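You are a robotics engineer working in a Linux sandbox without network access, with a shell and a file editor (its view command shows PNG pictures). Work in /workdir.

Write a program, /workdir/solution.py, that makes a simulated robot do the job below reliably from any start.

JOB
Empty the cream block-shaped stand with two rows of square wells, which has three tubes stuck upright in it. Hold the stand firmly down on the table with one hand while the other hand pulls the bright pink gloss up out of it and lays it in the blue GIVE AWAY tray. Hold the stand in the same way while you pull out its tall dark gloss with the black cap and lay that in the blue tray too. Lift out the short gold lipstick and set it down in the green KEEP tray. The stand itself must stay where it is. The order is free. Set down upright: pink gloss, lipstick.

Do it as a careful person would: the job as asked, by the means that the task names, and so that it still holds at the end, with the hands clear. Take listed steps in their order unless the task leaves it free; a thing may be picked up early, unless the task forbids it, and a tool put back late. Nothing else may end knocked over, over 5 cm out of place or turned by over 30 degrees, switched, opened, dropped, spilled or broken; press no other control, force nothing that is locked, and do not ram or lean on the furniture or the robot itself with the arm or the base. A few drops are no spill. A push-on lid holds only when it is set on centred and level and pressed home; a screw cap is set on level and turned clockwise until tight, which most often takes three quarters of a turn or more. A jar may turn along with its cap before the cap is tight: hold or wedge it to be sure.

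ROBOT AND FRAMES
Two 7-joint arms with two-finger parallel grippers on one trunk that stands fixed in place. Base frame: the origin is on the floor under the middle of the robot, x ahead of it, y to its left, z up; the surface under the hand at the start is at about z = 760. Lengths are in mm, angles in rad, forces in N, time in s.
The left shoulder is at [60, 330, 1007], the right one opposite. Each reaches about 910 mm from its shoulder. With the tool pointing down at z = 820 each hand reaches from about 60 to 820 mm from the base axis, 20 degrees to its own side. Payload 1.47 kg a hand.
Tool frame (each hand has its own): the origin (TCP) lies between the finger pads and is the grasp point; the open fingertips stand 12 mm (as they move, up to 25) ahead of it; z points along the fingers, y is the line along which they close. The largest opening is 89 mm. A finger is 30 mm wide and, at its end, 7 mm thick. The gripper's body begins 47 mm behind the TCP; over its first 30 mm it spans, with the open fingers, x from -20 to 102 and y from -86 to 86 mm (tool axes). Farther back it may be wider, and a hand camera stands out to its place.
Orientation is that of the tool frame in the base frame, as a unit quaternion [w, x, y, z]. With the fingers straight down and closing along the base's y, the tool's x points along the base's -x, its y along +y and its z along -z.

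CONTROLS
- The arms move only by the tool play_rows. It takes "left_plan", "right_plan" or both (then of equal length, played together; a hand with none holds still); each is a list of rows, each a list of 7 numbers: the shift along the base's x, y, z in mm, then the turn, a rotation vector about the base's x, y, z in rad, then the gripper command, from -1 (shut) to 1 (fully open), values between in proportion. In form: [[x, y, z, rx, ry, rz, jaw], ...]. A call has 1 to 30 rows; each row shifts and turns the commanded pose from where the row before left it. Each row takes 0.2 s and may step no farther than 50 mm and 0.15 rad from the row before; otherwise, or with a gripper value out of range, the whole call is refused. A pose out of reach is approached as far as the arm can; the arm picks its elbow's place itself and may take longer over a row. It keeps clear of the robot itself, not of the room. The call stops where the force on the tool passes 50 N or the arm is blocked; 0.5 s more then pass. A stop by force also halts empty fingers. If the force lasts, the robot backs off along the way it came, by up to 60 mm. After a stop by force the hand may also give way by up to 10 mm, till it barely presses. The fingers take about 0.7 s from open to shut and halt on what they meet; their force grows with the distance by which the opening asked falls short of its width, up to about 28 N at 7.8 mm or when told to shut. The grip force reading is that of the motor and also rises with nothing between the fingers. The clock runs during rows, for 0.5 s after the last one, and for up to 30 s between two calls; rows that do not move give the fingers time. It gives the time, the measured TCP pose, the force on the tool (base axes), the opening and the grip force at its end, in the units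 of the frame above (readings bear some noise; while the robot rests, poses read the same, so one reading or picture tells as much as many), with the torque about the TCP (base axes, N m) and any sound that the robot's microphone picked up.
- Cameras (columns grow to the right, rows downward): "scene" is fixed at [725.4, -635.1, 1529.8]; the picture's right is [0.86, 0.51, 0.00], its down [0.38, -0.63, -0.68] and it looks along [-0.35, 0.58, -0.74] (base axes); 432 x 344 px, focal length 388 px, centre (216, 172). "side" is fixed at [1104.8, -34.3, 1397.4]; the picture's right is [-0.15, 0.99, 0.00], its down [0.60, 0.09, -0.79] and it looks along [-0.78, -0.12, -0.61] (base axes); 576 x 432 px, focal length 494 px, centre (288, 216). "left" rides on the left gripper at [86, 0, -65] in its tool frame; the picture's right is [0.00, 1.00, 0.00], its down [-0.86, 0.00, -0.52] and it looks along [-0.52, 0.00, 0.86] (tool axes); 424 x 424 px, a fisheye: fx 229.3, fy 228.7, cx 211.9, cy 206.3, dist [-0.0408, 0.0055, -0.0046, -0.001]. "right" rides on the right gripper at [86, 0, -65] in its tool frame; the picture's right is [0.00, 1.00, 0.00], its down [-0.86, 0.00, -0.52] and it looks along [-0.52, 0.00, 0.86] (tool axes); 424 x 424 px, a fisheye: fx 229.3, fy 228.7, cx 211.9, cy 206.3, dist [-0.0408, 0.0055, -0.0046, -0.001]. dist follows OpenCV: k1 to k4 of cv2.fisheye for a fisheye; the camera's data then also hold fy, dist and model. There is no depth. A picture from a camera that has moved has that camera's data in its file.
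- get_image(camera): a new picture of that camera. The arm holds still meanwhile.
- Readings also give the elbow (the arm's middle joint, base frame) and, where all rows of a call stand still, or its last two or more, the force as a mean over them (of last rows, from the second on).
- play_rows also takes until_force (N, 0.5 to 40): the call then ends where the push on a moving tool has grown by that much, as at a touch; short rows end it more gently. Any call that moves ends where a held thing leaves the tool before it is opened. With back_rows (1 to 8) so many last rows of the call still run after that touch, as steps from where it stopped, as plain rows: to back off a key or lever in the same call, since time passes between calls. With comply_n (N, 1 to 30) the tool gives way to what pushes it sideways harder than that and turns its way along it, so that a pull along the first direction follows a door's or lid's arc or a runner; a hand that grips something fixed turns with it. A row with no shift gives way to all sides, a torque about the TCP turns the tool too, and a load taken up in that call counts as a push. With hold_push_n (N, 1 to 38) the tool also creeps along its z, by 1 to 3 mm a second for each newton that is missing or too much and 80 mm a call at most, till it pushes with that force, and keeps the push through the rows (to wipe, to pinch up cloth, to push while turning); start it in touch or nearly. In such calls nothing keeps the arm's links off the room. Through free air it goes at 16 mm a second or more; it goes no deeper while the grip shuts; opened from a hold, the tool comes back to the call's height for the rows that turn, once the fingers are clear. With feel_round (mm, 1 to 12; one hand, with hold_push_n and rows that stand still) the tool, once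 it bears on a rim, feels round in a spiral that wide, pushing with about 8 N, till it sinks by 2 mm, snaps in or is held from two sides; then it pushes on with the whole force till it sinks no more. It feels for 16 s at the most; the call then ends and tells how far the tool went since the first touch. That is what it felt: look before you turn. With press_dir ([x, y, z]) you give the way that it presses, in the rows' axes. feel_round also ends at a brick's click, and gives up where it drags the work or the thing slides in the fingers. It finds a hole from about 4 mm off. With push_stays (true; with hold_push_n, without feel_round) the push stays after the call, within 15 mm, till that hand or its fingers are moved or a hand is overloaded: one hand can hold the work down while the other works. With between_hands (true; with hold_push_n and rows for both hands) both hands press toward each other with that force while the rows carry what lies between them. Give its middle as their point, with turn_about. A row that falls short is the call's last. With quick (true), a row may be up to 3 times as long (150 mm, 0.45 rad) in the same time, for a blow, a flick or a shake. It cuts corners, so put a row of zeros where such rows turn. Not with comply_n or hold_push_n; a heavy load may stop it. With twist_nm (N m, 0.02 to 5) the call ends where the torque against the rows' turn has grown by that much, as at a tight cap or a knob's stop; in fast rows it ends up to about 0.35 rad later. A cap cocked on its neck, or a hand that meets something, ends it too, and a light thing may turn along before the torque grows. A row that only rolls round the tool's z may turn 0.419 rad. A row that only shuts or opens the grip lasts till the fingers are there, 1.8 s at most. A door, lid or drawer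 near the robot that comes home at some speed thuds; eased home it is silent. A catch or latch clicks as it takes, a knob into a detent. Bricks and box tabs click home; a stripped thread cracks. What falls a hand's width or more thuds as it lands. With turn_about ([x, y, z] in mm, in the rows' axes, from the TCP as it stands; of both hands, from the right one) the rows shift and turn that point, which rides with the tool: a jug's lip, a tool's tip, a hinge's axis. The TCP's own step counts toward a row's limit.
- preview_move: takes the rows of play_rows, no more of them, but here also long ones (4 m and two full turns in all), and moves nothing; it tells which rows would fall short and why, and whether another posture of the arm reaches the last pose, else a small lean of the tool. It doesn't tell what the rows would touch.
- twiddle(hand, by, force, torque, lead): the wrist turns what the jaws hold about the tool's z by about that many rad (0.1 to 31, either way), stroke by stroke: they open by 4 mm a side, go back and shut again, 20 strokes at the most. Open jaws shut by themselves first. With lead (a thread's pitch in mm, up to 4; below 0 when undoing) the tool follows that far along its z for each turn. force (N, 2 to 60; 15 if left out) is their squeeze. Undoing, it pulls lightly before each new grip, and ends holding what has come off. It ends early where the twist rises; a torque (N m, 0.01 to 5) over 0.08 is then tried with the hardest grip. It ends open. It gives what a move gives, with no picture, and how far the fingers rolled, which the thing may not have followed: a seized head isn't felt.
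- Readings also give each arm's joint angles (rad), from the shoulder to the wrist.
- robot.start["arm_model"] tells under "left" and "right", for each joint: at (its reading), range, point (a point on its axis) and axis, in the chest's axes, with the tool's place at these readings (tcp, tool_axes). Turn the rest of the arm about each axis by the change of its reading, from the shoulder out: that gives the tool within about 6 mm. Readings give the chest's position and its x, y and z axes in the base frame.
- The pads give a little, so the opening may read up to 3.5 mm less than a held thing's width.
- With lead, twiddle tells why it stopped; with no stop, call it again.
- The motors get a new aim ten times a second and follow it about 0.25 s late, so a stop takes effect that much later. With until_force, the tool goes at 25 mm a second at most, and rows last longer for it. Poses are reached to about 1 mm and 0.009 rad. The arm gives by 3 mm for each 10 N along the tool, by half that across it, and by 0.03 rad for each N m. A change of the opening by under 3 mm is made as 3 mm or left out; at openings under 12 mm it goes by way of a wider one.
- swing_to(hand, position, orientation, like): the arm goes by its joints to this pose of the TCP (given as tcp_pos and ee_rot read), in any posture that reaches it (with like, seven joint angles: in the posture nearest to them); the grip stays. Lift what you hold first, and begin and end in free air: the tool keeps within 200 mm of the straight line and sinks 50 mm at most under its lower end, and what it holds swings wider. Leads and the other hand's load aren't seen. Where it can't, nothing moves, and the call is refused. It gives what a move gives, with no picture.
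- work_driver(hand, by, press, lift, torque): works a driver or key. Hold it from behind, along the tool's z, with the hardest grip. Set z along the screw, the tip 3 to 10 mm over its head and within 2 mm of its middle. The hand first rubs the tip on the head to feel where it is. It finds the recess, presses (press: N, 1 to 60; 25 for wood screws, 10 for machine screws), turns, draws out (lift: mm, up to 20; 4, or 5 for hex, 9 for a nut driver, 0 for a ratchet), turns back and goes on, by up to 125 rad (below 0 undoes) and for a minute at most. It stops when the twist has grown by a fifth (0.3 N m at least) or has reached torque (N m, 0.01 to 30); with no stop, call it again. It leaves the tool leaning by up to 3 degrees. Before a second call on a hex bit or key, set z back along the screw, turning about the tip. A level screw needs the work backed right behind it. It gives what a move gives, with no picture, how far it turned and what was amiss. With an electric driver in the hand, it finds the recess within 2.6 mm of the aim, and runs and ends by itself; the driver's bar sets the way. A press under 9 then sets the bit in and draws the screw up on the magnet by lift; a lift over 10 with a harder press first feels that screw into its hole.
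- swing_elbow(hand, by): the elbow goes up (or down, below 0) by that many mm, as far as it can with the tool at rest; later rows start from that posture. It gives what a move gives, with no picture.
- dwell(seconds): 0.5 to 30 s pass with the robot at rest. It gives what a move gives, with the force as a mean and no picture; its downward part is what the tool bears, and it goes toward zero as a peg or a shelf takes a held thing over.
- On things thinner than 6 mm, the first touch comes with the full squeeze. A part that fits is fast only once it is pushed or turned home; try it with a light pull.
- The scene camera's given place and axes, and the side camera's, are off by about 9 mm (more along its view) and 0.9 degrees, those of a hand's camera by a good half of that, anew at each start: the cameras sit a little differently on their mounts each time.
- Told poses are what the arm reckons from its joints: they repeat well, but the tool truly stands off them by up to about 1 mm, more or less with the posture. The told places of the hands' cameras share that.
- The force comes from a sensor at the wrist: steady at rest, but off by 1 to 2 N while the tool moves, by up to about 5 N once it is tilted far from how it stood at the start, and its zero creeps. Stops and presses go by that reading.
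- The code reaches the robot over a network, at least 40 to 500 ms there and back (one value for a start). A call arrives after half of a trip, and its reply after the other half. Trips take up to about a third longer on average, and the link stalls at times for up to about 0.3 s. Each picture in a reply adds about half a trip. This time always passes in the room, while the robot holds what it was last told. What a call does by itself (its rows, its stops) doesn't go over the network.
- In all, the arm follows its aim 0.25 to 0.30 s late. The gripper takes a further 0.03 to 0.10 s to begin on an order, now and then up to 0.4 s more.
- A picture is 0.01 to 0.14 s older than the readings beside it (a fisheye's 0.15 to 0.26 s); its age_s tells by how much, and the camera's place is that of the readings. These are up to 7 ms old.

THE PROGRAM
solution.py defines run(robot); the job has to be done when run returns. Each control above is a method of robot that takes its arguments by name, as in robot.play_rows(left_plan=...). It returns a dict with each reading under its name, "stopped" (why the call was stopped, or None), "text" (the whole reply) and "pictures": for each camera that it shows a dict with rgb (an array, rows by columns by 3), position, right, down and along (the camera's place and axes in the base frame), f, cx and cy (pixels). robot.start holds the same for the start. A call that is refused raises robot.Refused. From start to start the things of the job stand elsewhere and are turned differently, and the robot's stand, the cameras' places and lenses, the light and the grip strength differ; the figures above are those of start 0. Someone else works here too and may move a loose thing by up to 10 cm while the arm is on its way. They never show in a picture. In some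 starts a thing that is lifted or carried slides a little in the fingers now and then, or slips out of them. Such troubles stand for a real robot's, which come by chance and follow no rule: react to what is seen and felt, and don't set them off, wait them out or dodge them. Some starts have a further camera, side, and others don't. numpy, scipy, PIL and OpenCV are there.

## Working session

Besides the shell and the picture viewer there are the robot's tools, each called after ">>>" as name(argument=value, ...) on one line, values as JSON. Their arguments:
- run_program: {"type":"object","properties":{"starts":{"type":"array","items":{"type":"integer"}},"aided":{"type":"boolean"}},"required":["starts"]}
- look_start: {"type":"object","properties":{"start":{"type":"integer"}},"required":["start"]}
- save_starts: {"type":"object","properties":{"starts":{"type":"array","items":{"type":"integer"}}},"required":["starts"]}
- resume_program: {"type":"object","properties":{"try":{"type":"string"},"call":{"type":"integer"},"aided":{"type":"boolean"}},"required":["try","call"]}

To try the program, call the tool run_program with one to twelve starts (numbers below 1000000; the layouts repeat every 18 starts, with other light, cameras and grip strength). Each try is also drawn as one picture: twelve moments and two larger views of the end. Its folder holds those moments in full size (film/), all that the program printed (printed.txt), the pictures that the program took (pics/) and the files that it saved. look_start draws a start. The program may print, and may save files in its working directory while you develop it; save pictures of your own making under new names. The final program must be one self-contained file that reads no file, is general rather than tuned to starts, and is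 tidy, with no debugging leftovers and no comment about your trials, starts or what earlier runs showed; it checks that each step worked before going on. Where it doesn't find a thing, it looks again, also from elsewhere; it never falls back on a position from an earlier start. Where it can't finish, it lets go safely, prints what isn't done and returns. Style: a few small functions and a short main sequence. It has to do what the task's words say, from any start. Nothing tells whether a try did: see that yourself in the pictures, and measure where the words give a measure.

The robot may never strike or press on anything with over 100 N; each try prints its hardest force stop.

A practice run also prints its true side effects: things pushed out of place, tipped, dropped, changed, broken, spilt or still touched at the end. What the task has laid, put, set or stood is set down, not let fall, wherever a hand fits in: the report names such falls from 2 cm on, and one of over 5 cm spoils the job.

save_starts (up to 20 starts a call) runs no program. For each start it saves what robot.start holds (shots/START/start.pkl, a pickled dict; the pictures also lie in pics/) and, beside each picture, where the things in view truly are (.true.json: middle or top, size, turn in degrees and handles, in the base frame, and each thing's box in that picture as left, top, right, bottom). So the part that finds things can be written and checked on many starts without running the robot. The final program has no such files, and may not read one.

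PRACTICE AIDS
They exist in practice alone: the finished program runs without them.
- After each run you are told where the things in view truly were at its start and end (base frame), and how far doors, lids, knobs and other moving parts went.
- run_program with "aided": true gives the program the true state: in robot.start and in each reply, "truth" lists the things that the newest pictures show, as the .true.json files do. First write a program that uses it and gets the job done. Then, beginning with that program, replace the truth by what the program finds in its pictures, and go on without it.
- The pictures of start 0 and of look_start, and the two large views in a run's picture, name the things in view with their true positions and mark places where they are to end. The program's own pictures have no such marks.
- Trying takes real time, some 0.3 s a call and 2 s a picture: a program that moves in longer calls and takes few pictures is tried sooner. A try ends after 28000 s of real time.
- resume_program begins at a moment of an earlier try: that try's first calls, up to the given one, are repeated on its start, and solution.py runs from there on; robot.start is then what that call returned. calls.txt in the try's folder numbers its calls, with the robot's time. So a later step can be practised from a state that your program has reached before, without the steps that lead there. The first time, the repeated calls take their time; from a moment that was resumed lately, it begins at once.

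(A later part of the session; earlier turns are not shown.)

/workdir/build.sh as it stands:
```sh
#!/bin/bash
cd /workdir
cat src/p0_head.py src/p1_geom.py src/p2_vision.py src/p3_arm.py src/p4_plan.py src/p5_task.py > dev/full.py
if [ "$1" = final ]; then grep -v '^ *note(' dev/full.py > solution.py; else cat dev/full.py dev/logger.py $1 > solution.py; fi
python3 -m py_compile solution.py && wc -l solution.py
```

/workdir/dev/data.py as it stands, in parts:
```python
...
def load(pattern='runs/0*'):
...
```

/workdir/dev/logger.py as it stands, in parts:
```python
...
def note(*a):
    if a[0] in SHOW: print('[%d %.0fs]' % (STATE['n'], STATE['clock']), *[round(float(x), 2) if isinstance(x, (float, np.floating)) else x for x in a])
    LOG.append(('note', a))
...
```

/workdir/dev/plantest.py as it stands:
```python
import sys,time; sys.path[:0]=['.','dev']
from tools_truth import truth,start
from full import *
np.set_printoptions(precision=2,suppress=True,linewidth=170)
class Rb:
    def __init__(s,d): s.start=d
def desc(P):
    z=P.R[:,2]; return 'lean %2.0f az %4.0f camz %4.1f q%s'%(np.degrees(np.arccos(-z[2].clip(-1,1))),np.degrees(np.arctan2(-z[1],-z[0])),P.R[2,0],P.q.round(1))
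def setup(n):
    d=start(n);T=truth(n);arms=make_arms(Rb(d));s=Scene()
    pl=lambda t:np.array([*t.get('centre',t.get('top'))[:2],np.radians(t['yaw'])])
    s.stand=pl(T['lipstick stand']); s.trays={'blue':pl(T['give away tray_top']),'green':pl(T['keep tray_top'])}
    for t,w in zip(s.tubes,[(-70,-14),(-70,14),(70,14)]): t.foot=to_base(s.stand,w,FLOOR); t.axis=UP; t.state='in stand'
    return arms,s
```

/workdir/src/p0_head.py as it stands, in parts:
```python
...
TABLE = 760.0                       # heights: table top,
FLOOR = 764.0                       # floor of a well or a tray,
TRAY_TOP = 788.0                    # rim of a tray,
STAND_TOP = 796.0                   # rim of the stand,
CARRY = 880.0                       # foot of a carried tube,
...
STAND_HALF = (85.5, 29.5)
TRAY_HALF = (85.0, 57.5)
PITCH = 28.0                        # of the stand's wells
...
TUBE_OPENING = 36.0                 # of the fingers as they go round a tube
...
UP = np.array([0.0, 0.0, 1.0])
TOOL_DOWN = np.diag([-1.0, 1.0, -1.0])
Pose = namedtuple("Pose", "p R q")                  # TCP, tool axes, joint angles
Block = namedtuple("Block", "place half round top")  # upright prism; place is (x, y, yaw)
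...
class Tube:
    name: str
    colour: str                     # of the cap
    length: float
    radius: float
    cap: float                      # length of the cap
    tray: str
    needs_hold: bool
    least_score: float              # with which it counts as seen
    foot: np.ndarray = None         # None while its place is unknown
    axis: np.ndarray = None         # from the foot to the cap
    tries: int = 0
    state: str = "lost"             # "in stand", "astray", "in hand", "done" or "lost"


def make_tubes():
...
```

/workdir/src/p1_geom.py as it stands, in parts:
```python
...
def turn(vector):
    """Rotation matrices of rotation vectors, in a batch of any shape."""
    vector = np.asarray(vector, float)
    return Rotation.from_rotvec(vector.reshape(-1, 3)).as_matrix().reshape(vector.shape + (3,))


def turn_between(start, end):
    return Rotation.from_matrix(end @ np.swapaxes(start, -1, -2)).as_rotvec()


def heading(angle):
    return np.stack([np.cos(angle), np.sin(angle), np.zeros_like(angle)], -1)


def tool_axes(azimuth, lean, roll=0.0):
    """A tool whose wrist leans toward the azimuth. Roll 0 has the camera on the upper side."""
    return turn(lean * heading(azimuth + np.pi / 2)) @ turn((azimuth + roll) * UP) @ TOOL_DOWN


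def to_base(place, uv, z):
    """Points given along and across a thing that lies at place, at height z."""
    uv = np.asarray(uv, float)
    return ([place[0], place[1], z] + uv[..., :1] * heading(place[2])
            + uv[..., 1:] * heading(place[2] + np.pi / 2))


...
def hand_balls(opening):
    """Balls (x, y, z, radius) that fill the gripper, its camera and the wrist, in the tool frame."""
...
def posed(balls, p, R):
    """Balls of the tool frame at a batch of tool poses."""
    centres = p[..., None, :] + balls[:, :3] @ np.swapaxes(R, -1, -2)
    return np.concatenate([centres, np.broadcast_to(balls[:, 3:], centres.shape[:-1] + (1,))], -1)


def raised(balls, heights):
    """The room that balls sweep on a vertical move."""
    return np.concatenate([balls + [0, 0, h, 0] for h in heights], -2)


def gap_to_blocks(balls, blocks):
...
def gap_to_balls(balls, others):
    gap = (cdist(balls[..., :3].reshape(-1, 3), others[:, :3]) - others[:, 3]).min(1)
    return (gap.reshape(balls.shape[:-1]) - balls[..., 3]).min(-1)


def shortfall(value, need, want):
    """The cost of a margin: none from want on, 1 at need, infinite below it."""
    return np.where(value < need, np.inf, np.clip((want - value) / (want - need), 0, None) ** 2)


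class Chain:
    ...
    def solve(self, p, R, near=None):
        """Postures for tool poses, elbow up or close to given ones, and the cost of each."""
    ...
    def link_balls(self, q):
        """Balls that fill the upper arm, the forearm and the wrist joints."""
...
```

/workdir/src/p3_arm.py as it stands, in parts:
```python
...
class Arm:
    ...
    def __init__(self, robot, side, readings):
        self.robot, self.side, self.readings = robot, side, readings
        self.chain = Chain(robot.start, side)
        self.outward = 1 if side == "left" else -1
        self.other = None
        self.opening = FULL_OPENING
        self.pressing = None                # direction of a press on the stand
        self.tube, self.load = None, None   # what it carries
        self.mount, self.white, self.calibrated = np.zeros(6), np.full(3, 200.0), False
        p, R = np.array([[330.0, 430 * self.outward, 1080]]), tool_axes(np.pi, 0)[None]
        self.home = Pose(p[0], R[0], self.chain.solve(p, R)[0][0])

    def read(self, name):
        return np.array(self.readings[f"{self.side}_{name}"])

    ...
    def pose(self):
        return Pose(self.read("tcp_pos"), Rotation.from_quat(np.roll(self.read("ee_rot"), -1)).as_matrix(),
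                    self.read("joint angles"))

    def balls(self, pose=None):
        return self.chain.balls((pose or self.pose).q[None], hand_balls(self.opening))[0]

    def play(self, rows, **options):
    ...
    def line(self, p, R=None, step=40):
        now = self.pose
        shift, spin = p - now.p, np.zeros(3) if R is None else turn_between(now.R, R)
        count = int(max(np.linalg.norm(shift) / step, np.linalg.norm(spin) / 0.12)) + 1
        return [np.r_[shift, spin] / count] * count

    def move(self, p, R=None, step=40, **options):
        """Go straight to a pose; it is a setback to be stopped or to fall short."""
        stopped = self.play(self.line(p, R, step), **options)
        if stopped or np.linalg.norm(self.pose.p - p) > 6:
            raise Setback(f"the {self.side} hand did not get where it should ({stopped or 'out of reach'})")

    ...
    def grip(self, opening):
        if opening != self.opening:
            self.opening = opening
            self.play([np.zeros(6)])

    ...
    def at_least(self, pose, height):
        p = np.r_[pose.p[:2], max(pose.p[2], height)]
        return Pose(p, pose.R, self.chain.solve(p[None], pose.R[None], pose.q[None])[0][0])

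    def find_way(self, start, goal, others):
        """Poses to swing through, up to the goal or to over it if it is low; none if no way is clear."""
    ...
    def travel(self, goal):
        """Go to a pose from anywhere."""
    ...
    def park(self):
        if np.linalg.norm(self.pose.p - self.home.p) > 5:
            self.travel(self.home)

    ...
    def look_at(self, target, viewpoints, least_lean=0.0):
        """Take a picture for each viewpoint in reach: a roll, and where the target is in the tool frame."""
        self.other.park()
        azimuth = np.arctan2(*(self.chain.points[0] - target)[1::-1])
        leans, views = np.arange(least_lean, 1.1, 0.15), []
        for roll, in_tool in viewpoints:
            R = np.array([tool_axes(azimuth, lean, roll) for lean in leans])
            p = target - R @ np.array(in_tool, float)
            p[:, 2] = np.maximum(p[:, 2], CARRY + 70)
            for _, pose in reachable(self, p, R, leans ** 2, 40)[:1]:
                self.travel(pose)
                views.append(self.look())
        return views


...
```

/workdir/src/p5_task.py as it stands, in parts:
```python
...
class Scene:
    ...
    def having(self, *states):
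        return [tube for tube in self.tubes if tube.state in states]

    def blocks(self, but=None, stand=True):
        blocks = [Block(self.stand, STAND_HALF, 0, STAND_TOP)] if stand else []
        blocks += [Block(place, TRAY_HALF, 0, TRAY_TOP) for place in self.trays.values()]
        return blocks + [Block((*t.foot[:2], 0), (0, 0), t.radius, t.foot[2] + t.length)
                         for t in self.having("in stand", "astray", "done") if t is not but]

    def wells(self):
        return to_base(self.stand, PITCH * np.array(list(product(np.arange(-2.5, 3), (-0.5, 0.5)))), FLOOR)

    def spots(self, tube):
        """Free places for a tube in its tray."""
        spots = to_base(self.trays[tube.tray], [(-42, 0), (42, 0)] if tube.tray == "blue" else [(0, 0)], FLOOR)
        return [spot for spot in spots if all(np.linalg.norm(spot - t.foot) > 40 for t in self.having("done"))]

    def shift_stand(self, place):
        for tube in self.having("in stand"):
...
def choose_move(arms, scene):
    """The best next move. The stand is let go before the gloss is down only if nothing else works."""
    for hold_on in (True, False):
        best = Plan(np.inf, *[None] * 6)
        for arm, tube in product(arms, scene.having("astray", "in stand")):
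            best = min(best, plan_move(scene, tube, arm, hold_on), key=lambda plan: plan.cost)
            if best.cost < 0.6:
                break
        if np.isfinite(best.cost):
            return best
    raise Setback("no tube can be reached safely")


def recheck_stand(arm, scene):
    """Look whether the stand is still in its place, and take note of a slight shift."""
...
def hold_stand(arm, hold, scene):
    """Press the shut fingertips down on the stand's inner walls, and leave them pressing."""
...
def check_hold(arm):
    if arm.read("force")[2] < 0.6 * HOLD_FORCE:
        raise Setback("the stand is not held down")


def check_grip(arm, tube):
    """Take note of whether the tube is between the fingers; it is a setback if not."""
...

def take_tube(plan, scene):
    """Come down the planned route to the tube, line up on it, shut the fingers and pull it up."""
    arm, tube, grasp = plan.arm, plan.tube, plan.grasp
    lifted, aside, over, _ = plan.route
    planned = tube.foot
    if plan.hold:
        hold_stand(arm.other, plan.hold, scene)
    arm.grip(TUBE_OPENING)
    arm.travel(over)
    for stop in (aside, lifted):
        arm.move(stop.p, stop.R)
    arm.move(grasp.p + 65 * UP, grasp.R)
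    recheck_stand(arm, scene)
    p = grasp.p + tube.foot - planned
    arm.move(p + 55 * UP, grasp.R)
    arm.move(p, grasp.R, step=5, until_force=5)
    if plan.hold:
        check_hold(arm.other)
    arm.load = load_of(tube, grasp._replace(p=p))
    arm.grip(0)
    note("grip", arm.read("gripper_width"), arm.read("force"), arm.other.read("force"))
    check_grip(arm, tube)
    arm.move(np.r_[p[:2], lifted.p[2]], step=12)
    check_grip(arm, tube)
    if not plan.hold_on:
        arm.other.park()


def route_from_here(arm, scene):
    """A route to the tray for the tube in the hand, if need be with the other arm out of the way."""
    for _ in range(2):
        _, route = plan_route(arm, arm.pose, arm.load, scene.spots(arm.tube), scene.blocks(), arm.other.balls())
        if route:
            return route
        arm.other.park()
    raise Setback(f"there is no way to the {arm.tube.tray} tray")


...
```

View /workdir/v/a.png

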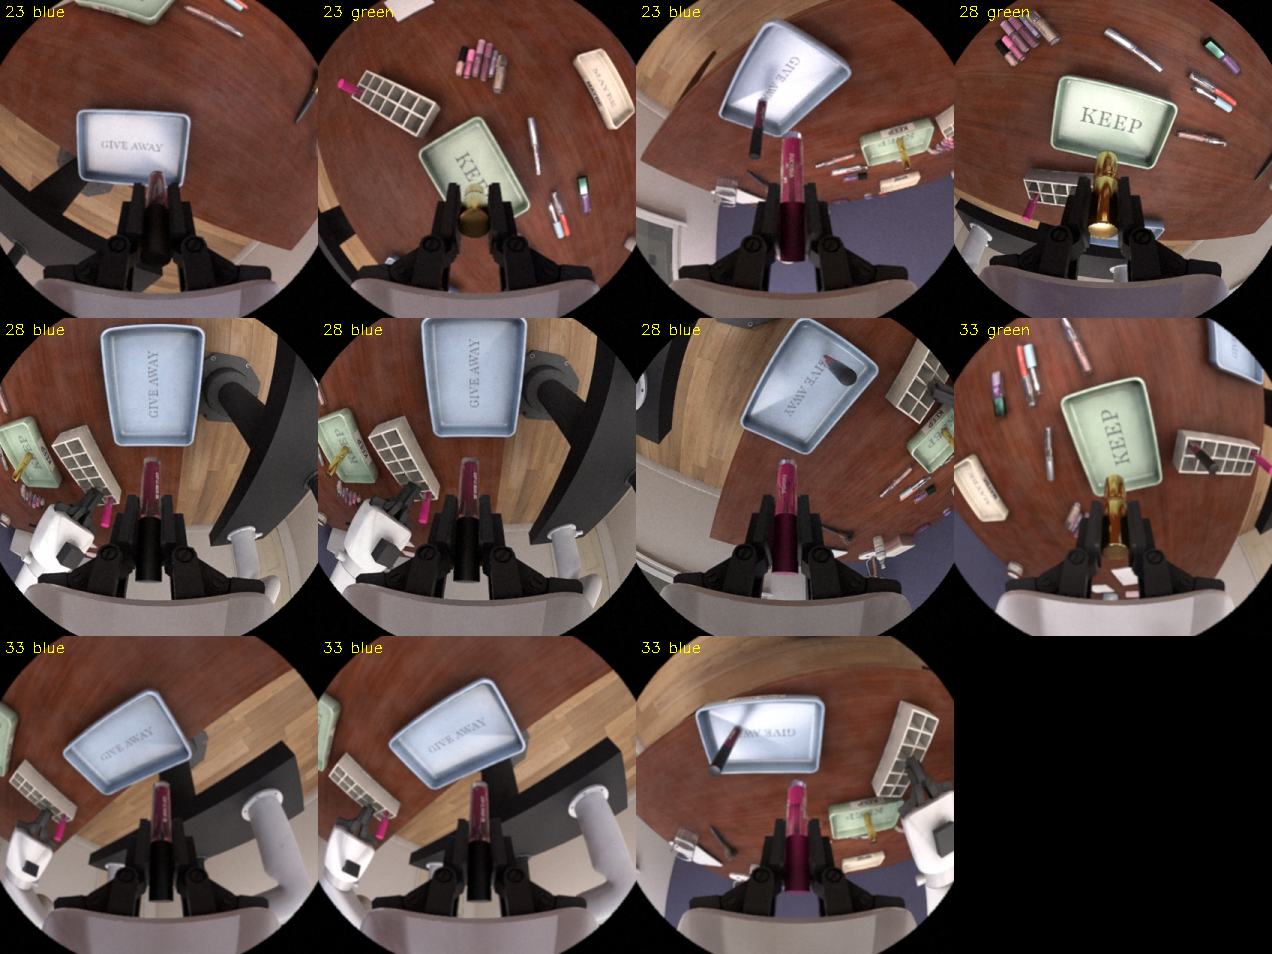

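```bash
cd /workdir && python3 - <<'EOF'
import pickle,glob,numpy as np
# did anything else move in any logged run?
for f in sorted(glob.glob('runs/0*/log.pkl')):
    first={}; moved=set()
    for e in pickle.load(open(f,'rb')):
        if e[0]=='note': continue
        for t in e[2].get('truth',[]):
            if 'centre' in t and not any(k in t['name'] for k in ('berry','fuchsia','scarlet','stand')):
                c=np.array(t['centre']); first.setdefault(t['name'],c)
                if np.linalg.norm(c-first[t['name']])>5: moved.add(t['name'])
    if moved: print(f,moved)
EOF
cat > src/p4_plan.py <<'EOF'
# ---------------------------------------------------------------- planning

Plan = namedtuple("Plan", "cost tube arm grasp route hold hold_on")
NO_PLAN = Plan(np.inf, *[None] * 6)


def load_of(tube, grasp):
    """Balls that fill a held tube, from its foot to its top, in the tool frame."""
    centres = tube.foot + np.outer(np.linspace(0, tube.length, 10), tube.axis)
    return np.c_[(centres - grasp.p) @ grasp.R, np.full(10, tube.radius + 1)]


def way_out(R):
    """The steepest direction in which fingers with these tool axes slide off a tube."""
    return unit(UP - R[..., 2, 1:2] * R[..., 1])


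def reachable(arm, p, R, cost, rise):
    """Those tool poses that the arm reaches on a vertical way, as (cost, pose), best first."""
    keep = np.isfinite(cost)
    if not keep.any():
        return []
    p, R, cost = p[keep], R[keep], cost[keep]
    q, strain = arm.chain.solve(p, R)
    cost = cost + np.maximum(strain, arm.chain.solve(p + rise * UP, R, q)[1])
    cost += shortfall((arm.chain.link_balls(q) @ [0, 0, 1, -1]).min(1) - TABLE, 60, 130)
    return [(cost[i], Pose(p[i], R[i], q[i])) for i in np.argsort(cost) if np.isfinite(cost[i])]


def grasp_options(arm, tube, blocks):
    """Ways to take a tube. The fingers close across it, and the tool leans from its axis about that line."""
    standing = tube.axis[2] > 0.8
    leans = [0, 15, -15, 30, -30, 45, 60, 72] if standing else [55, 65, 75, 85, -55, -65, -75]
    heights = (58, tube.length - 16) if standing else np.linspace(40, tube.length - 8, 4)
    azimuth, lean, height = np.array(list(product(np.radians(range(0, 360, 15)), np.radians(leans), heights))).T
    slope = np.arctan2(tube.axis[1], tube.axis[0])
    R = tool_axes(slope, np.arccos(tube.axis[2])) @ TOOL_DOWN @ tool_axes(azimuth, lean)
    level = abs(R[:, 2, 1]) < (0.45 if standing else 0.3)
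    R, lean, height = R[level], lean[level], height[level]
    centre = tube.foot + np.outer(height, tube.axis)
    p = centre - 10 * R[:, :, 2]
    if not standing:
        tips = posed(hand_balls(2 * tube.radius), p, R) @ [0, 0, 1, -1]
        p += way_out(R) * np.maximum(centre[:, 2] - tube.radius + 1.5 - tips.min(1), 0)[:, None]
    gap = np.minimum.reduce([gap_to_blocks(posed(hand_balls(opening), p + back * way_out(R), R), blocks)
                             for opening, back in ((2 * tube.radius, 0), (TUBE_OPENING, 0), (TUBE_OPENING, 25))])
    cost = shortfall(gap, 3, 8) + 0.4 * lean ** 2 if standing else shortfall(gap, -1, 1) + abs(abs(lean) - 1.25)
    cost += 0.01 * abs(height - 58) + 0.3 * tube.tries * np.random.default_rng(tube.tries).random(len(p))
    return reachable(arm, p, R, cost, CARRY - FLOOR)


def hold_options(arm, stand, blocks):
    """Ways to press the shut fingertips on a crossing of the stand's inner walls."""
    azimuth, lean, roll, along = np.array(list(product(
        np.radians(range(0, 360, 20)), np.radians([20, 35, 50, 62]), np.radians([0, 180, 90, -90]),
        PITCH * np.arange(-2, 3)))).T
    R = tool_axes(azimuth, lean, roll)
    tip = np.c_[np.round(-15 * np.cos(roll)), np.round(-7 * np.sin(roll)), np.full(len(R), 25)]
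    p = to_base(stand, np.c_[along, 0 * along], STAND_TOP) - (R @ tip[..., None])[..., 0]
    balls = posed(hand_balls(0), p, R)
    upper = balls[:, hand_balls(0)[:, 2] < -20]
    gap = np.minimum(gap_to_blocks(balls, blocks) - 5,
                     gap_to_blocks(upper, [Block(stand, STAND_HALF, 0, STAND_TOP)]))
    cost = (shortfall(gap, 2, 12) + 0.3 * lean ** 2 + 0.25 * np.sin(roll) ** 2
            + 0.05 * (along / PITCH) ** 2)
    return reachable(arm, p, R, cost, 100)


def plan_route(arm, grasp, load, goals, blocks, others):
    """The best way from a grasp to standing the load at a goal: up, aside, over the goal, down."""
    if not goals:
        return np.inf, None
    axis = grasp.R @ (load[-1, :3] - load[0, :3])
    upright = Rotation.align_vectors([UP], [axis])[0].as_matrix() @ grasp.R
    asides = [np.zeros(3), *(120 * heading(np.radians(range(0, 360, 45))))]
    goal, yaw, aside = map(np.array, zip(*product(goals, np.radians(range(-150, 151, 30)), asides)))
    R = turn(np.outer(yaw, UP)) @ upright
    down = goal - R @ load[0, :3]
    over = down + (CARRY - FLOOR) * UP
    lifted = np.tile([*grasp.p[:2], over[0, 2]], (len(R), 1))
    level = np.tile(grasp.R, (len(R), 1, 1))
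    stops = [(np.tile(grasp.p, (len(R), 1)), level), (lifted, level), (lifted + aside, level),
             (over, R), (down, R)]
    hand = hand_balls(TUBE_OPENING)
    alive, q = np.arange(len(R)), np.tile(grasp.q, (len(R), 1))
    worst, postures = np.zeros(len(R)), []
    for (p0, R0), (p1, R1), count in zip(stops, stops[1:], (3, 3, 9, 3)):
        for share in np.linspace(0, 1, count + 1)[1:]:
            p = (p0 + share * (p1 - p0))[alive]
            Rs = (turn(share * turn_between(R0, R1)) @ R0)[alive]
            q[alive], strain = arm.chain.solve(p, Rs, q[alive])
            balls = arm.chain.balls(q[alive], np.vstack([load, hand]))
            cost = (strain + shortfall(gap_to_balls(balls, others), 8, 30)
                    + shortfall(gap_to_blocks(balls[:, len(load):], blocks), 6, 14))
            worst[alive] = np.maximum(worst[alive], cost)
            alive = alive[np.isfinite(cost)]
            if not len(alive):
                return np.inf, None
        postures.append(q.copy())
    total = worst + 0.05 * yaw ** 2 + 0.1 * aside.any(1)
    best = total.argmin()
    return total[best], [Pose(p[best], R[best], q[best]) for (p, R), q in zip(stops[1:], postures)]


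def pairings(arm, grasps, holds):
    """Grasps with a hold of the other hand that leaves them room, as (cost, grasp, hold), best first."""
    costs = np.array([cost for cost, _ in holds])
    holding = arm.other.chain.balls(np.array([hold.q for _, hold in holds]), hand_balls(0))
    pairs = []
    for cost, grasp in grasps:
        pulling = raised(arm.balls(grasp, TUBE_OPENING), (0, 55, 110))
        total = cost + costs + shortfall(gap_to_balls(holding, pulling), 8, 30)
        pairs += [(total[i], grasp, holds[i][1]) for i in np.argsort(total)[:2] if np.isfinite(total[i])]
    return sorted(pairs, key=lambda pair: pair[0])


def plan_move(scene, tube, arm, hold_on):
    """How one arm takes a tube to its tray, while the other holds the stand or stays parked."""
    other, blocks = arm.other, scene.blocks(but=tube)
    grasps = grasp_options(arm, tube, blocks)[:80]
    if tube.needs_hold and tube.state == "in stand":
        holds = hold_options(other, scene.stand, scene.blocks(stand=False))[:400]
        pairs = pairings(arm, grasps, holds) if holds else []
    else:
        pairs = [(cost, grasp, None) for cost, grasp in grasps]
    best = NO_PLAN
    for cost, grasp, hold in pairs[:60]:
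        if cost + 0.2 >= best.cost:
            break
        holding, parked = other.balls(hold or other.home, 0), other.balls(other.home)
        if not (arm.find_way(arm.home, grasp, holding + [0, 0, 0, 10])
                and other.find_way(other.home, hold or other.home, arm.balls(arm.home))):
            continue
        extra, route = plan_route(arm, grasp, load_of(tube, grasp), scene.spots(tube), blocks,
                                  holding if hold_on else parked)
        if cost + extra < best.cost:
            best = Plan(cost + extra, tube, arm, grasp, route, hold, hold_on)
    return best


EOF
python3 - <<'EOF'
s=open('/workdir/src/p1_geom.py').read()
s=s.replace('''def heading(angle):
''','''def unit(vectors):
    return vectors / (np.linalg.norm(vectors, axis=-1, keepdims=True) + 1e-9)


def heading(angle):
''')
s=s.replace('''    return turn(lean * heading(azimuth + np.pi / 2)) @ turn((azimuth + roll) * UP) @ TOOL_DOWN
''','''    azimuth, lean, roll = np.broadcast_arrays(azimuth, lean, roll)
    return (turn(lean[..., None] * heading(azimuth + np.pi / 2))
            @ turn((azimuth + roll)[..., None] * UP) @ TOOL_DOWN)
''')
open('/workdir/src/p1_geom.py','w').write(s)
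s=open('/workdir/src/p3_arm.py').read()
s=s.replace('''    def balls(self, pose=None):
        return self.chain.balls((pose or self.pose).q[None], hand_balls(self.opening))[0]
''','''    def balls(self, pose=None, opening=None):
        hand = hand_balls(self.opening if opening is None else opening)
        return self.chain.balls((pose or self.pose).q[None], hand)[0]
''')
s=s.replace('''        return Pose(p, pose.R, self.chain.solve(p[None], pose.R[None], pose.q[None])[0][0])
''','''        return Pose(p, pose.R, self.chain.solve(p[None], pose.R[None], pose.q[None])[0][0])
''')
s=s.replace("R = np.array([tool_axes(azimuth, lean, roll) for lean in leans])","R = tool_axes(azimuth, leans, roll)")
s=s.replace("tool_axes(np.pi, 0)[None]","tool_axes(np.pi, 0.0)[None]")
open('/workdir/src/p3_arm.py','w').write(s)
s=open('/workdir/src/p5_task.py').read()
old=s[s.index("    def blocks(self"):s.index("    def wells(self")]
new='''    def blocks(self, but=None, stand=True):
        """What the hands have to keep clear of."""
        blocks = [Block(self.stand, STAND_HALF, 0, STAND_TOP)] if stand else []
        for place, side in product(self.trays.values(), np.array([(1, 0), (-1, 0), (0, 1), (0, -1)])):
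            middle = to_base(place, side * np.subtract(TRAY_HALF, 3.5), 0)
            blocks.append(Block((*middle[:2], place[2]), np.where(side, 3.5, TRAY_HALF), 0, TRAY_TOP))
        for tube in self.having("in stand", "astray", "done"):
            if tube is not but:
                x, y, z = tube.length * tube.axis
                place = (*tube.middle()[:2], np.arctan2(y, x))
                top = tube.foot[2] + max(z, 0) + tube.radius * np.hypot(*tube.axis[:2])
                blocks.append(Block(place, (np.hypot(x, y) / 2, 0), tube.radius, top))
        return blocks

'''
s=s.replace(old,new)
s=s.replace("best = Plan(np.inf, *[None] * 6)","best = NO_PLAN")
old=s[s.index("def take_tube("):s.index("def route_from_here(")]
new='''def take_tube(plan, scene):
    """Line up on the tube, shut the fingers round it and pull it straight up."""
    arm, tube, grasp = plan.arm, plan.tube, plan.grasp
    planned, arm.load = tube.foot, load_of(tube, grasp)
    tube.tries += 1
    if plan.hold:
        hold_stand(arm.other, plan.hold, scene)
    arm.grip(TUBE_OPENING)
    arm.travel(plan.route[0])
    arm.move(grasp.p + 65 * way_out(grasp.R), grasp.R)
    if tube.state == "in stand":
        recheck_stand(arm, scene)
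    p = grasp.p + tube.foot - planned
    arm.move(p + 55 * way_out(grasp.R), grasp.R)
    arm.move(p, grasp.R, step=5, until_force=5)
    if plan.hold:
        check_hold(arm.other)
    arm.grip(0)
    note("grip", arm.read("gripper_width"), arm.read("force"), arm.other.read("force"))
    check_grip(arm, tube)
    arm.move(np.r_[p[:2], plan.route[0].p[2]], step=12)
    check_grip(arm, tube)
    if not plan.hold_on:
        arm.other.park()


'''
s=s.replace(old,new)
open('/workdir/src/p5_task.py','w').write(s)
s=open('/workdir/src/p0_head.py').read()
s=s.replace('''"done" or "lost"
''','''"done" or "lost"

    def middle(self):
        return self.foot + self.length / 2 * self.axis
''')
open('/workdir/src/p0_head.py','w').write(s)
EOF
./build.sh
cat >> dev/plantest.py <<'EOF'
def finish(b):
    b.tube.foot=b.route[-1].p+b.route[-1].R@load_of(b.tube,b.grasp)[0,:3]; b.tube.axis=UP; b.tube.state='done'
if __name__=='__main__':
  for n in map(int,sys.argv[1:]):
    arms,s=setup(n); row=[]
    for a in arms: a.opening=TUBE_OPENING
    while s.having('in stand'):
        t0=time.time()
        try: b=choose_move(arms,s)
        except Setback: row.append('FAIL'); break
        exit_ok=bool(b.arm.find_way(b.route[2],b.arm.home,b.arm.other.balls(b.hold or b.arm.other.home,0)))
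        row.append('%s %s %.2f%s%s (%.0fs)'%(b.tube.name[:4],b.arm.side[0],b.cost,'' if b.hold_on else ' EARLY','' if exit_ok else ' NOEXIT',time.time()-t0)); finish(b)
    print(n,' | '.join(row),flush=True)
EOF
export OMP_NUM_THREADS=1; python3 dev/plantest.py 0 1 2 3 4 5 6 7 8 > /tmp/a.txt & python3 dev/plantest.py 9 10 11 12 13 14 15 16 17; wait; cat /tmp/a.txt
```

```text
1004 solution.py
9 gold r 0.05 (0s) | dark r 0.26 (2s) | pink r 0.78 (11s)
10 gold r 0.00 (0s) | dark r 0.36 (2s) | pink r 0.96 (12s)
11 gold r 0.51 (0s) | dark r 0.80 (23s) | pink r 2.02 (9s)
12 gold r 0.05 (0s) | dark r 0.52 (3s) | pink r 0.39 (3s)
13 gold r 0.04 (0s) | dark r 0.41 (2s) | pink r 0.11 (3s)
14 gold r 0.23 (0s) | pink r 0.66 (22s) | dark l 0.15 EARLY NOEXIT (12s)
15 gold r 0.05 (0s) | dark r 0.19 (2s) | pink r 0.19 (3s)
16 pink r 0.40 (3s) | gold l 0.36 (2s) | dark r 0.55 (3s)
17 gold r 0.00 (0s) | dark r 0.47 (2s) | pink r 0.13 (3s)
0 gold r 0.06 (0s) | dark r 0.51 (3s) | pink r 0.11 (3s)
1 gold r 0.05 (0s) | dark r 0.36 (2s) | pink r 0.13 (3s)
2 gold r 0.07 (1s) | dark r 0.38 (2s) | pink r 0.11 (3s)
3 gold r 0.00 (0s) | dark r 0.45 (2s) | pink r 0.12 (3s)
4 gold r 0.32 (0s) | pink r 0.19 (5s) | dark r 2.09 (11s)
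5 dark r 1.12 (17s) | gold r 0.13 (0s) | pink r 1.63 (10s)
6 pink r 0.35 (3s) | gold l 0.59 (2s) | dark r 0.41 (3s)
7 pink r 1.60 NOEXIT (15s) | dark r 2.00 (3s) | gold r 0.13 (0s)
8 gold r 0.00 (0s) | dark r 0.19 (3s) | pink r 1.00 (11s)Traceback (most recent call last):
  File "<stdin>", line 6, in <module>
KeyError: 0
```

```bash
cd /workdir; ls; ls src dev runs; cat build.sh; cat src/p0_head.py src/p1_geom.py
```

```text
__pycache__
build.sh
dev
mont.py
pics
runs
shots
solution.py
src
start0
t2.py
tools_truth.py
v
dev:
c1.py
cam.py
crops.py
data.py
e1.py
e2.py
e3.py
ev_cal.py
ev_refit.py
ev_stand.py
ev_tray.py
ev_tube.py
full.py
g1.py
holds.py
kin0.py
lib0.py
logger.py
mont.py
notes.py
plantest.py
sheet.py
truthy.py
v1.py
v2.py
v3.py

runs:
002_start0
003_start0
004_start1
007_start0
008_start2
008_start3
008_start4
008_start5
008_start6
008_start7
009_start10
009_start11
009_start12
009_start13
009_start8
009_start9
010_start14
010_start15
010_start16
010_start17
010_start18
010_start19
010_start20
010_start21
011_start22
011_start23
011_start24
011_start25
011_start26
011_start27
011_start28
011_start29
011_start30
011_start31
011_start32
011_start33

src:
p0_head.py
p1_geom.py
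p2_vision.py
p3_arm.py
p4_plan.py
p5_task.py
#!/bin/bash
cd /workdir
cat src/p0_head.py src/p1_geom.py src/p2_vision.py src/p3_arm.py src/p4_plan.py src/p5_task.py > dev/full.py
if [ "$1" = final ]; then grep -v '^ *note(' dev/full.py > solution.py; else cat dev/full.py dev/logger.py $1 > solution.py; fi
python3 -m py_compile solution.py && wc -l solution.py
"""Empty the lipstick stand into the two trays.

The lipstick is lifted out with one hand and stood in the green tray. For each gloss one hand
presses the stand down on the table while the other pulls the gloss out and sets it down in the
blue tray. Lengths are in mm, angles in rad, forces in N, all in the base frame unless noted.
"""
from collections import namedtuple
from contextlib import suppress
from dataclasses import dataclass
from functools import partial
from itertools import product

import cv2
import numpy as np
from scipy.ndimage import gaussian_filter1d
from scipy.optimize import least_squares
from scipy.spatial.distance import cdist
from scipy.spatial.transform import Rotation

TABLE = 760.0                       # heights: table top,
FLOOR = 764.0                       # floor of a well or a tray,
TRAY_TOP = 788.0                    # rim of a tray,
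STAND_TOP = 796.0                   # rim of the stand,
CARRY = 880.0                       # foot of a carried tube,
TRAVEL = 990.0                      # TCP when an arm swings
STAND_HALF = (85.5, 29.5)
TRAY_HALF = (85.0, 57.5)
PITCH = 28.0                        # of the stand's wells
FULL_OPENING = 89.0
TUBE_OPENING = 36.0                 # of the fingers as they go round a tube
HOLD_FORCE = 20.0
ATTEMPTS = 4
UP = np.array([0.0, 0.0, 1.0])
TOOL_DOWN = np.diag([-1.0, 1.0, -1.0])

Pose = namedtuple("Pose", "p R q")                  # TCP, tool axes, joint angles
Block = namedtuple("Block", "place half round top")  # upright prism; place is (x, y, yaw)


class Setback(Exception):
    """A step did not work out, so the robot has to look again and plan anew."""


@dataclass
class Tube:
    name: str
    colour: str                     # of the cap
    length: float
    radius: float
    cap: float                      # length of the cap
    tray: str
    needs_hold: bool
    least_score: float              # with which it counts as seen
    foot: np.ndarray = None         # None while its place is unknown
    axis: np.ndarray = None         # from the foot to the cap
    tries: int = 0
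    state: str = "lost"             # "in stand", "astray", "in hand", "done" or "lost"

    def middle(self):
        return self.foot + self.length / 2 * self.axis


def make_tubes():
    return [Tube("gold lipstick", "gold", 76, 9.5, 46, "green", False, 0.22),
            Tube("dark gloss", "black", 96, 7.5, 31, "blue", True, 0.64),
            Tube("pink gloss", "pink", 90, 8.0, 31, "blue", True, 0.4)]


# ---------------------------------------------------------------- geometry

def turn(vector):
    """Rotation matrices of rotation vectors, in a batch of any shape."""
    vector = np.asarray(vector, float)
    return Rotation.from_rotvec(vector.reshape(-1, 3)).as_matrix().reshape(vector.shape + (3,))


def turn_between(start, end):
    return Rotation.from_matrix(end @ np.swapaxes(start, -1, -2)).as_rotvec()


def unit(vectors):
    return vectors / (np.linalg.norm(vectors, axis=-1, keepdims=True) + 1e-9)


def heading(angle):
    return np.stack([np.cos(angle), np.sin(angle), np.zeros_like(angle)], -1)


def tool_axes(azimuth, lean, roll=0.0):
    """A tool whose wrist leans toward the azimuth. Roll 0 has the camera on the upper side."""
    azimuth, lean, roll = np.broadcast_arrays(azimuth, lean, roll)
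    return (turn(lean[..., None] * heading(azimuth + np.pi / 2))
            @ turn((azimuth + roll)[..., None] * UP) @ TOOL_DOWN)


def to_base(place, uv, z):
    """Points given along and across a thing that lies at place, at height z."""
    uv = np.asarray(uv, float)
    return ([place[0], place[1], z] + uv[..., :1] * heading(place[2])
            + uv[..., 1:] * heading(place[2] + np.pi / 2))


def to_local(place, points):
    return ((points - [place[0], place[1], 0]) @ turn(place[2] * UP))[..., :2]


def hand_balls(opening):
    """Balls (x, y, z, radius) that fill the gripper, its camera and the wrist, in the tool frame."""
    y = opening / 2
    half = [(x, y + 3.5, z, 4) for x in (-11.5, -4, 4, 11.5) for z in (21.5, 14)]
    half += [(x, y + 6.5, z, 8) for x in (-9, 0, 9) for z in (6, -5, -16)]
    half += [(0, y + 12, -28, 13), (0, y + 26, -38, 12), (0, y + 39, -48, 12)]
    half += [(x, side, -59, 15) for x in (-12, 12) for side in (12, 28, 43)]
    half += [(0, 30, -80, 31), (0, 20, -105, 37), (0, 12, -132, 41)]
    middle = [(94, 0, -78, 28), (60, 0, -110, 14), (-45, 0, -95, 22), (-45, 0, -110, 22),
              (0, 0, -170, 50), (0, 0, -215, 46), (0, 0, -260, 50)]
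    return np.vstack([half, np.multiply(half, [1, -1, 1, 1]), middle])


def posed(balls, p, R):
    """Balls of the tool frame at a batch of tool poses."""
    centres = p[..., None, :] + balls[:, :3] @ np.swapaxes(R, -1, -2)
    return np.concatenate([centres, np.broadcast_to(balls[:, 3:], centres.shape[:-1] + (1,))], -1)


def raised(balls, heights):
    """The room that balls sweep on a vertical move."""
    return np.concatenate([balls + [0, 0, h, 0] for h in heights], -2)


def gap_to_blocks(balls, blocks):
    gap = balls[..., 2] - TABLE
    for block in blocks:
        outside = np.maximum(abs(to_local(block.place, balls[..., :3])) - block.half, 0)
        beside = np.maximum(np.hypot(outside[..., 0], outside[..., 1]) - block.round, 0)
        gap = np.minimum(gap, np.hypot(beside, np.maximum(balls[..., 2] - block.top, 0)))
    return (gap - balls[..., 3]).min(-1)


def gap_to_balls(balls, others):
    gap = (cdist(balls[..., :3].reshape(-1, 3), others[:, :3]) - others[:, 3]).min(1)
    return (gap.reshape(balls.shape[:-1]) - balls[..., 3]).min(-1)


def shortfall(value, need, want):
    """The cost of a margin: none from want on, 1 at need, infinite below it."""
    return np.where(value < need, np.inf, np.clip((want - value) / (want - need), 0, None) ** 2)


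class Chain:
    """Kinematics of one arm, for batches of postures."""

    def __init__(self, start, side):
        model = start["arm_model"][side]
        chest, axes = np.array(start["chest position"]), np.array(start["chest axes"])
        self.zero = np.array(model["at"])
        self.low, self.high = np.array(model["range"]).T
        self.points = chest + np.array(model["point"]) @ axes
        self.axes = np.array(model["axis"]) @ axes
        self.tcp = chest + np.array(model["tcp"]) @ axes
        self.tool = (np.array(model["tool_axes"]) @ axes).T

    def forward(self, q):
        """The TCP, the tool axes, and a point and the direction of each joint axis."""
        turns = turn((q - self.zero)[..., None] * self.axes)
        R, shift, points, axes = np.tile(np.eye(3), (len(q), 1, 1)), 0.0, [], []
        for i in range(7):
            points.append(R @ self.points[i] + shift)
            axes.append(R @ self.axes[i])
            R = R @ turns[:, i]
            shift = points[-1] - R @ self.points[i]
        return R @ self.tcp + shift, R @ self.tool, np.stack(points, 1), np.stack(axes, 1)

    def solve(self, p, R, near=None):
        """Postures for tool poses, elbow up or close to given ones, and the cost of each."""
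        rest = np.tile([0, 0.2, 0, 1.8, 0, 1.2, 0], (len(p), 1))
        rest[:, 0] = np.arctan2(*(p - self.points[0]).T[1::-1]) * np.sign(self.axes[0, 2])
        q = rest.copy() if near is None else near.copy()
        for left in range(36 if near is None else 5, 0, -1):
            tcp, tool, points, axes = self.forward(q)
            error = np.hstack([(p - tcp) / 300, turn_between(tool, R)])[..., None]
            JT = np.concatenate([np.cross(axes, tcp[:, None] - points) / 300, axes], 2)
            J = JT.transpose(0, 2, 1)
            drift = ((rest - q) * [0, 0, 0.3, 0, 0.1, 0, 0] * (left > 6))[..., None]
            step = (drift + JT @ np.linalg.solve(J @ JT + 1e-3 * np.eye(6), error - J @ drift))[..., 0]
            q += step / np.maximum(1, abs(step).max(1, keepdims=True) / 0.4)
            if near is None:
                q[:, 6] = (q[:, 6] + np.pi) % (2 * np.pi) - np.pi
        margin = np.minimum(q - self.low, self.high - q).min(1)
        agility = np.sqrt(np.linalg.eigvalsh(J @ JT)[:, 0].clip(0))
        cost = shortfall(margin, 0.15, 0.5) + shortfall(agility, 0.06, 0.25)
        return q, np.where(abs(error).max((1, 2)) < 0.004, cost, np.inf)

    def link_balls(self, q):
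        """Balls that fill the upper arm, the forearm and the wrist joints."""
        _, _, points, axes = self.forward(q)
        back = axes[:, 4] * np.sign(np.sum(axes[:, 4] * (points[:, 3] - points[:, 4]), 1))[:, None]
        balls = [(points[:, 0] + (points[:, 2] - points[:, 0]) * k, 70) for k in (0, 0.3, 0.6, 0.9)]
        balls += [(points[:, 3], 85), (points[:, 4], 68)]
        balls += [(points[:, 4] + back * k, 62) for k in (60, 120, 180, 240, 300)]
        return np.stack([np.c_[centre, np.full(len(q), r)] for centre, r in balls], 1)

    def balls(self, q, tool_balls):
        p, R, _, _ = self.forward(q)
        return np.concatenate([posed(tool_balls, p, R), self.link_balls(q)], 1)
```

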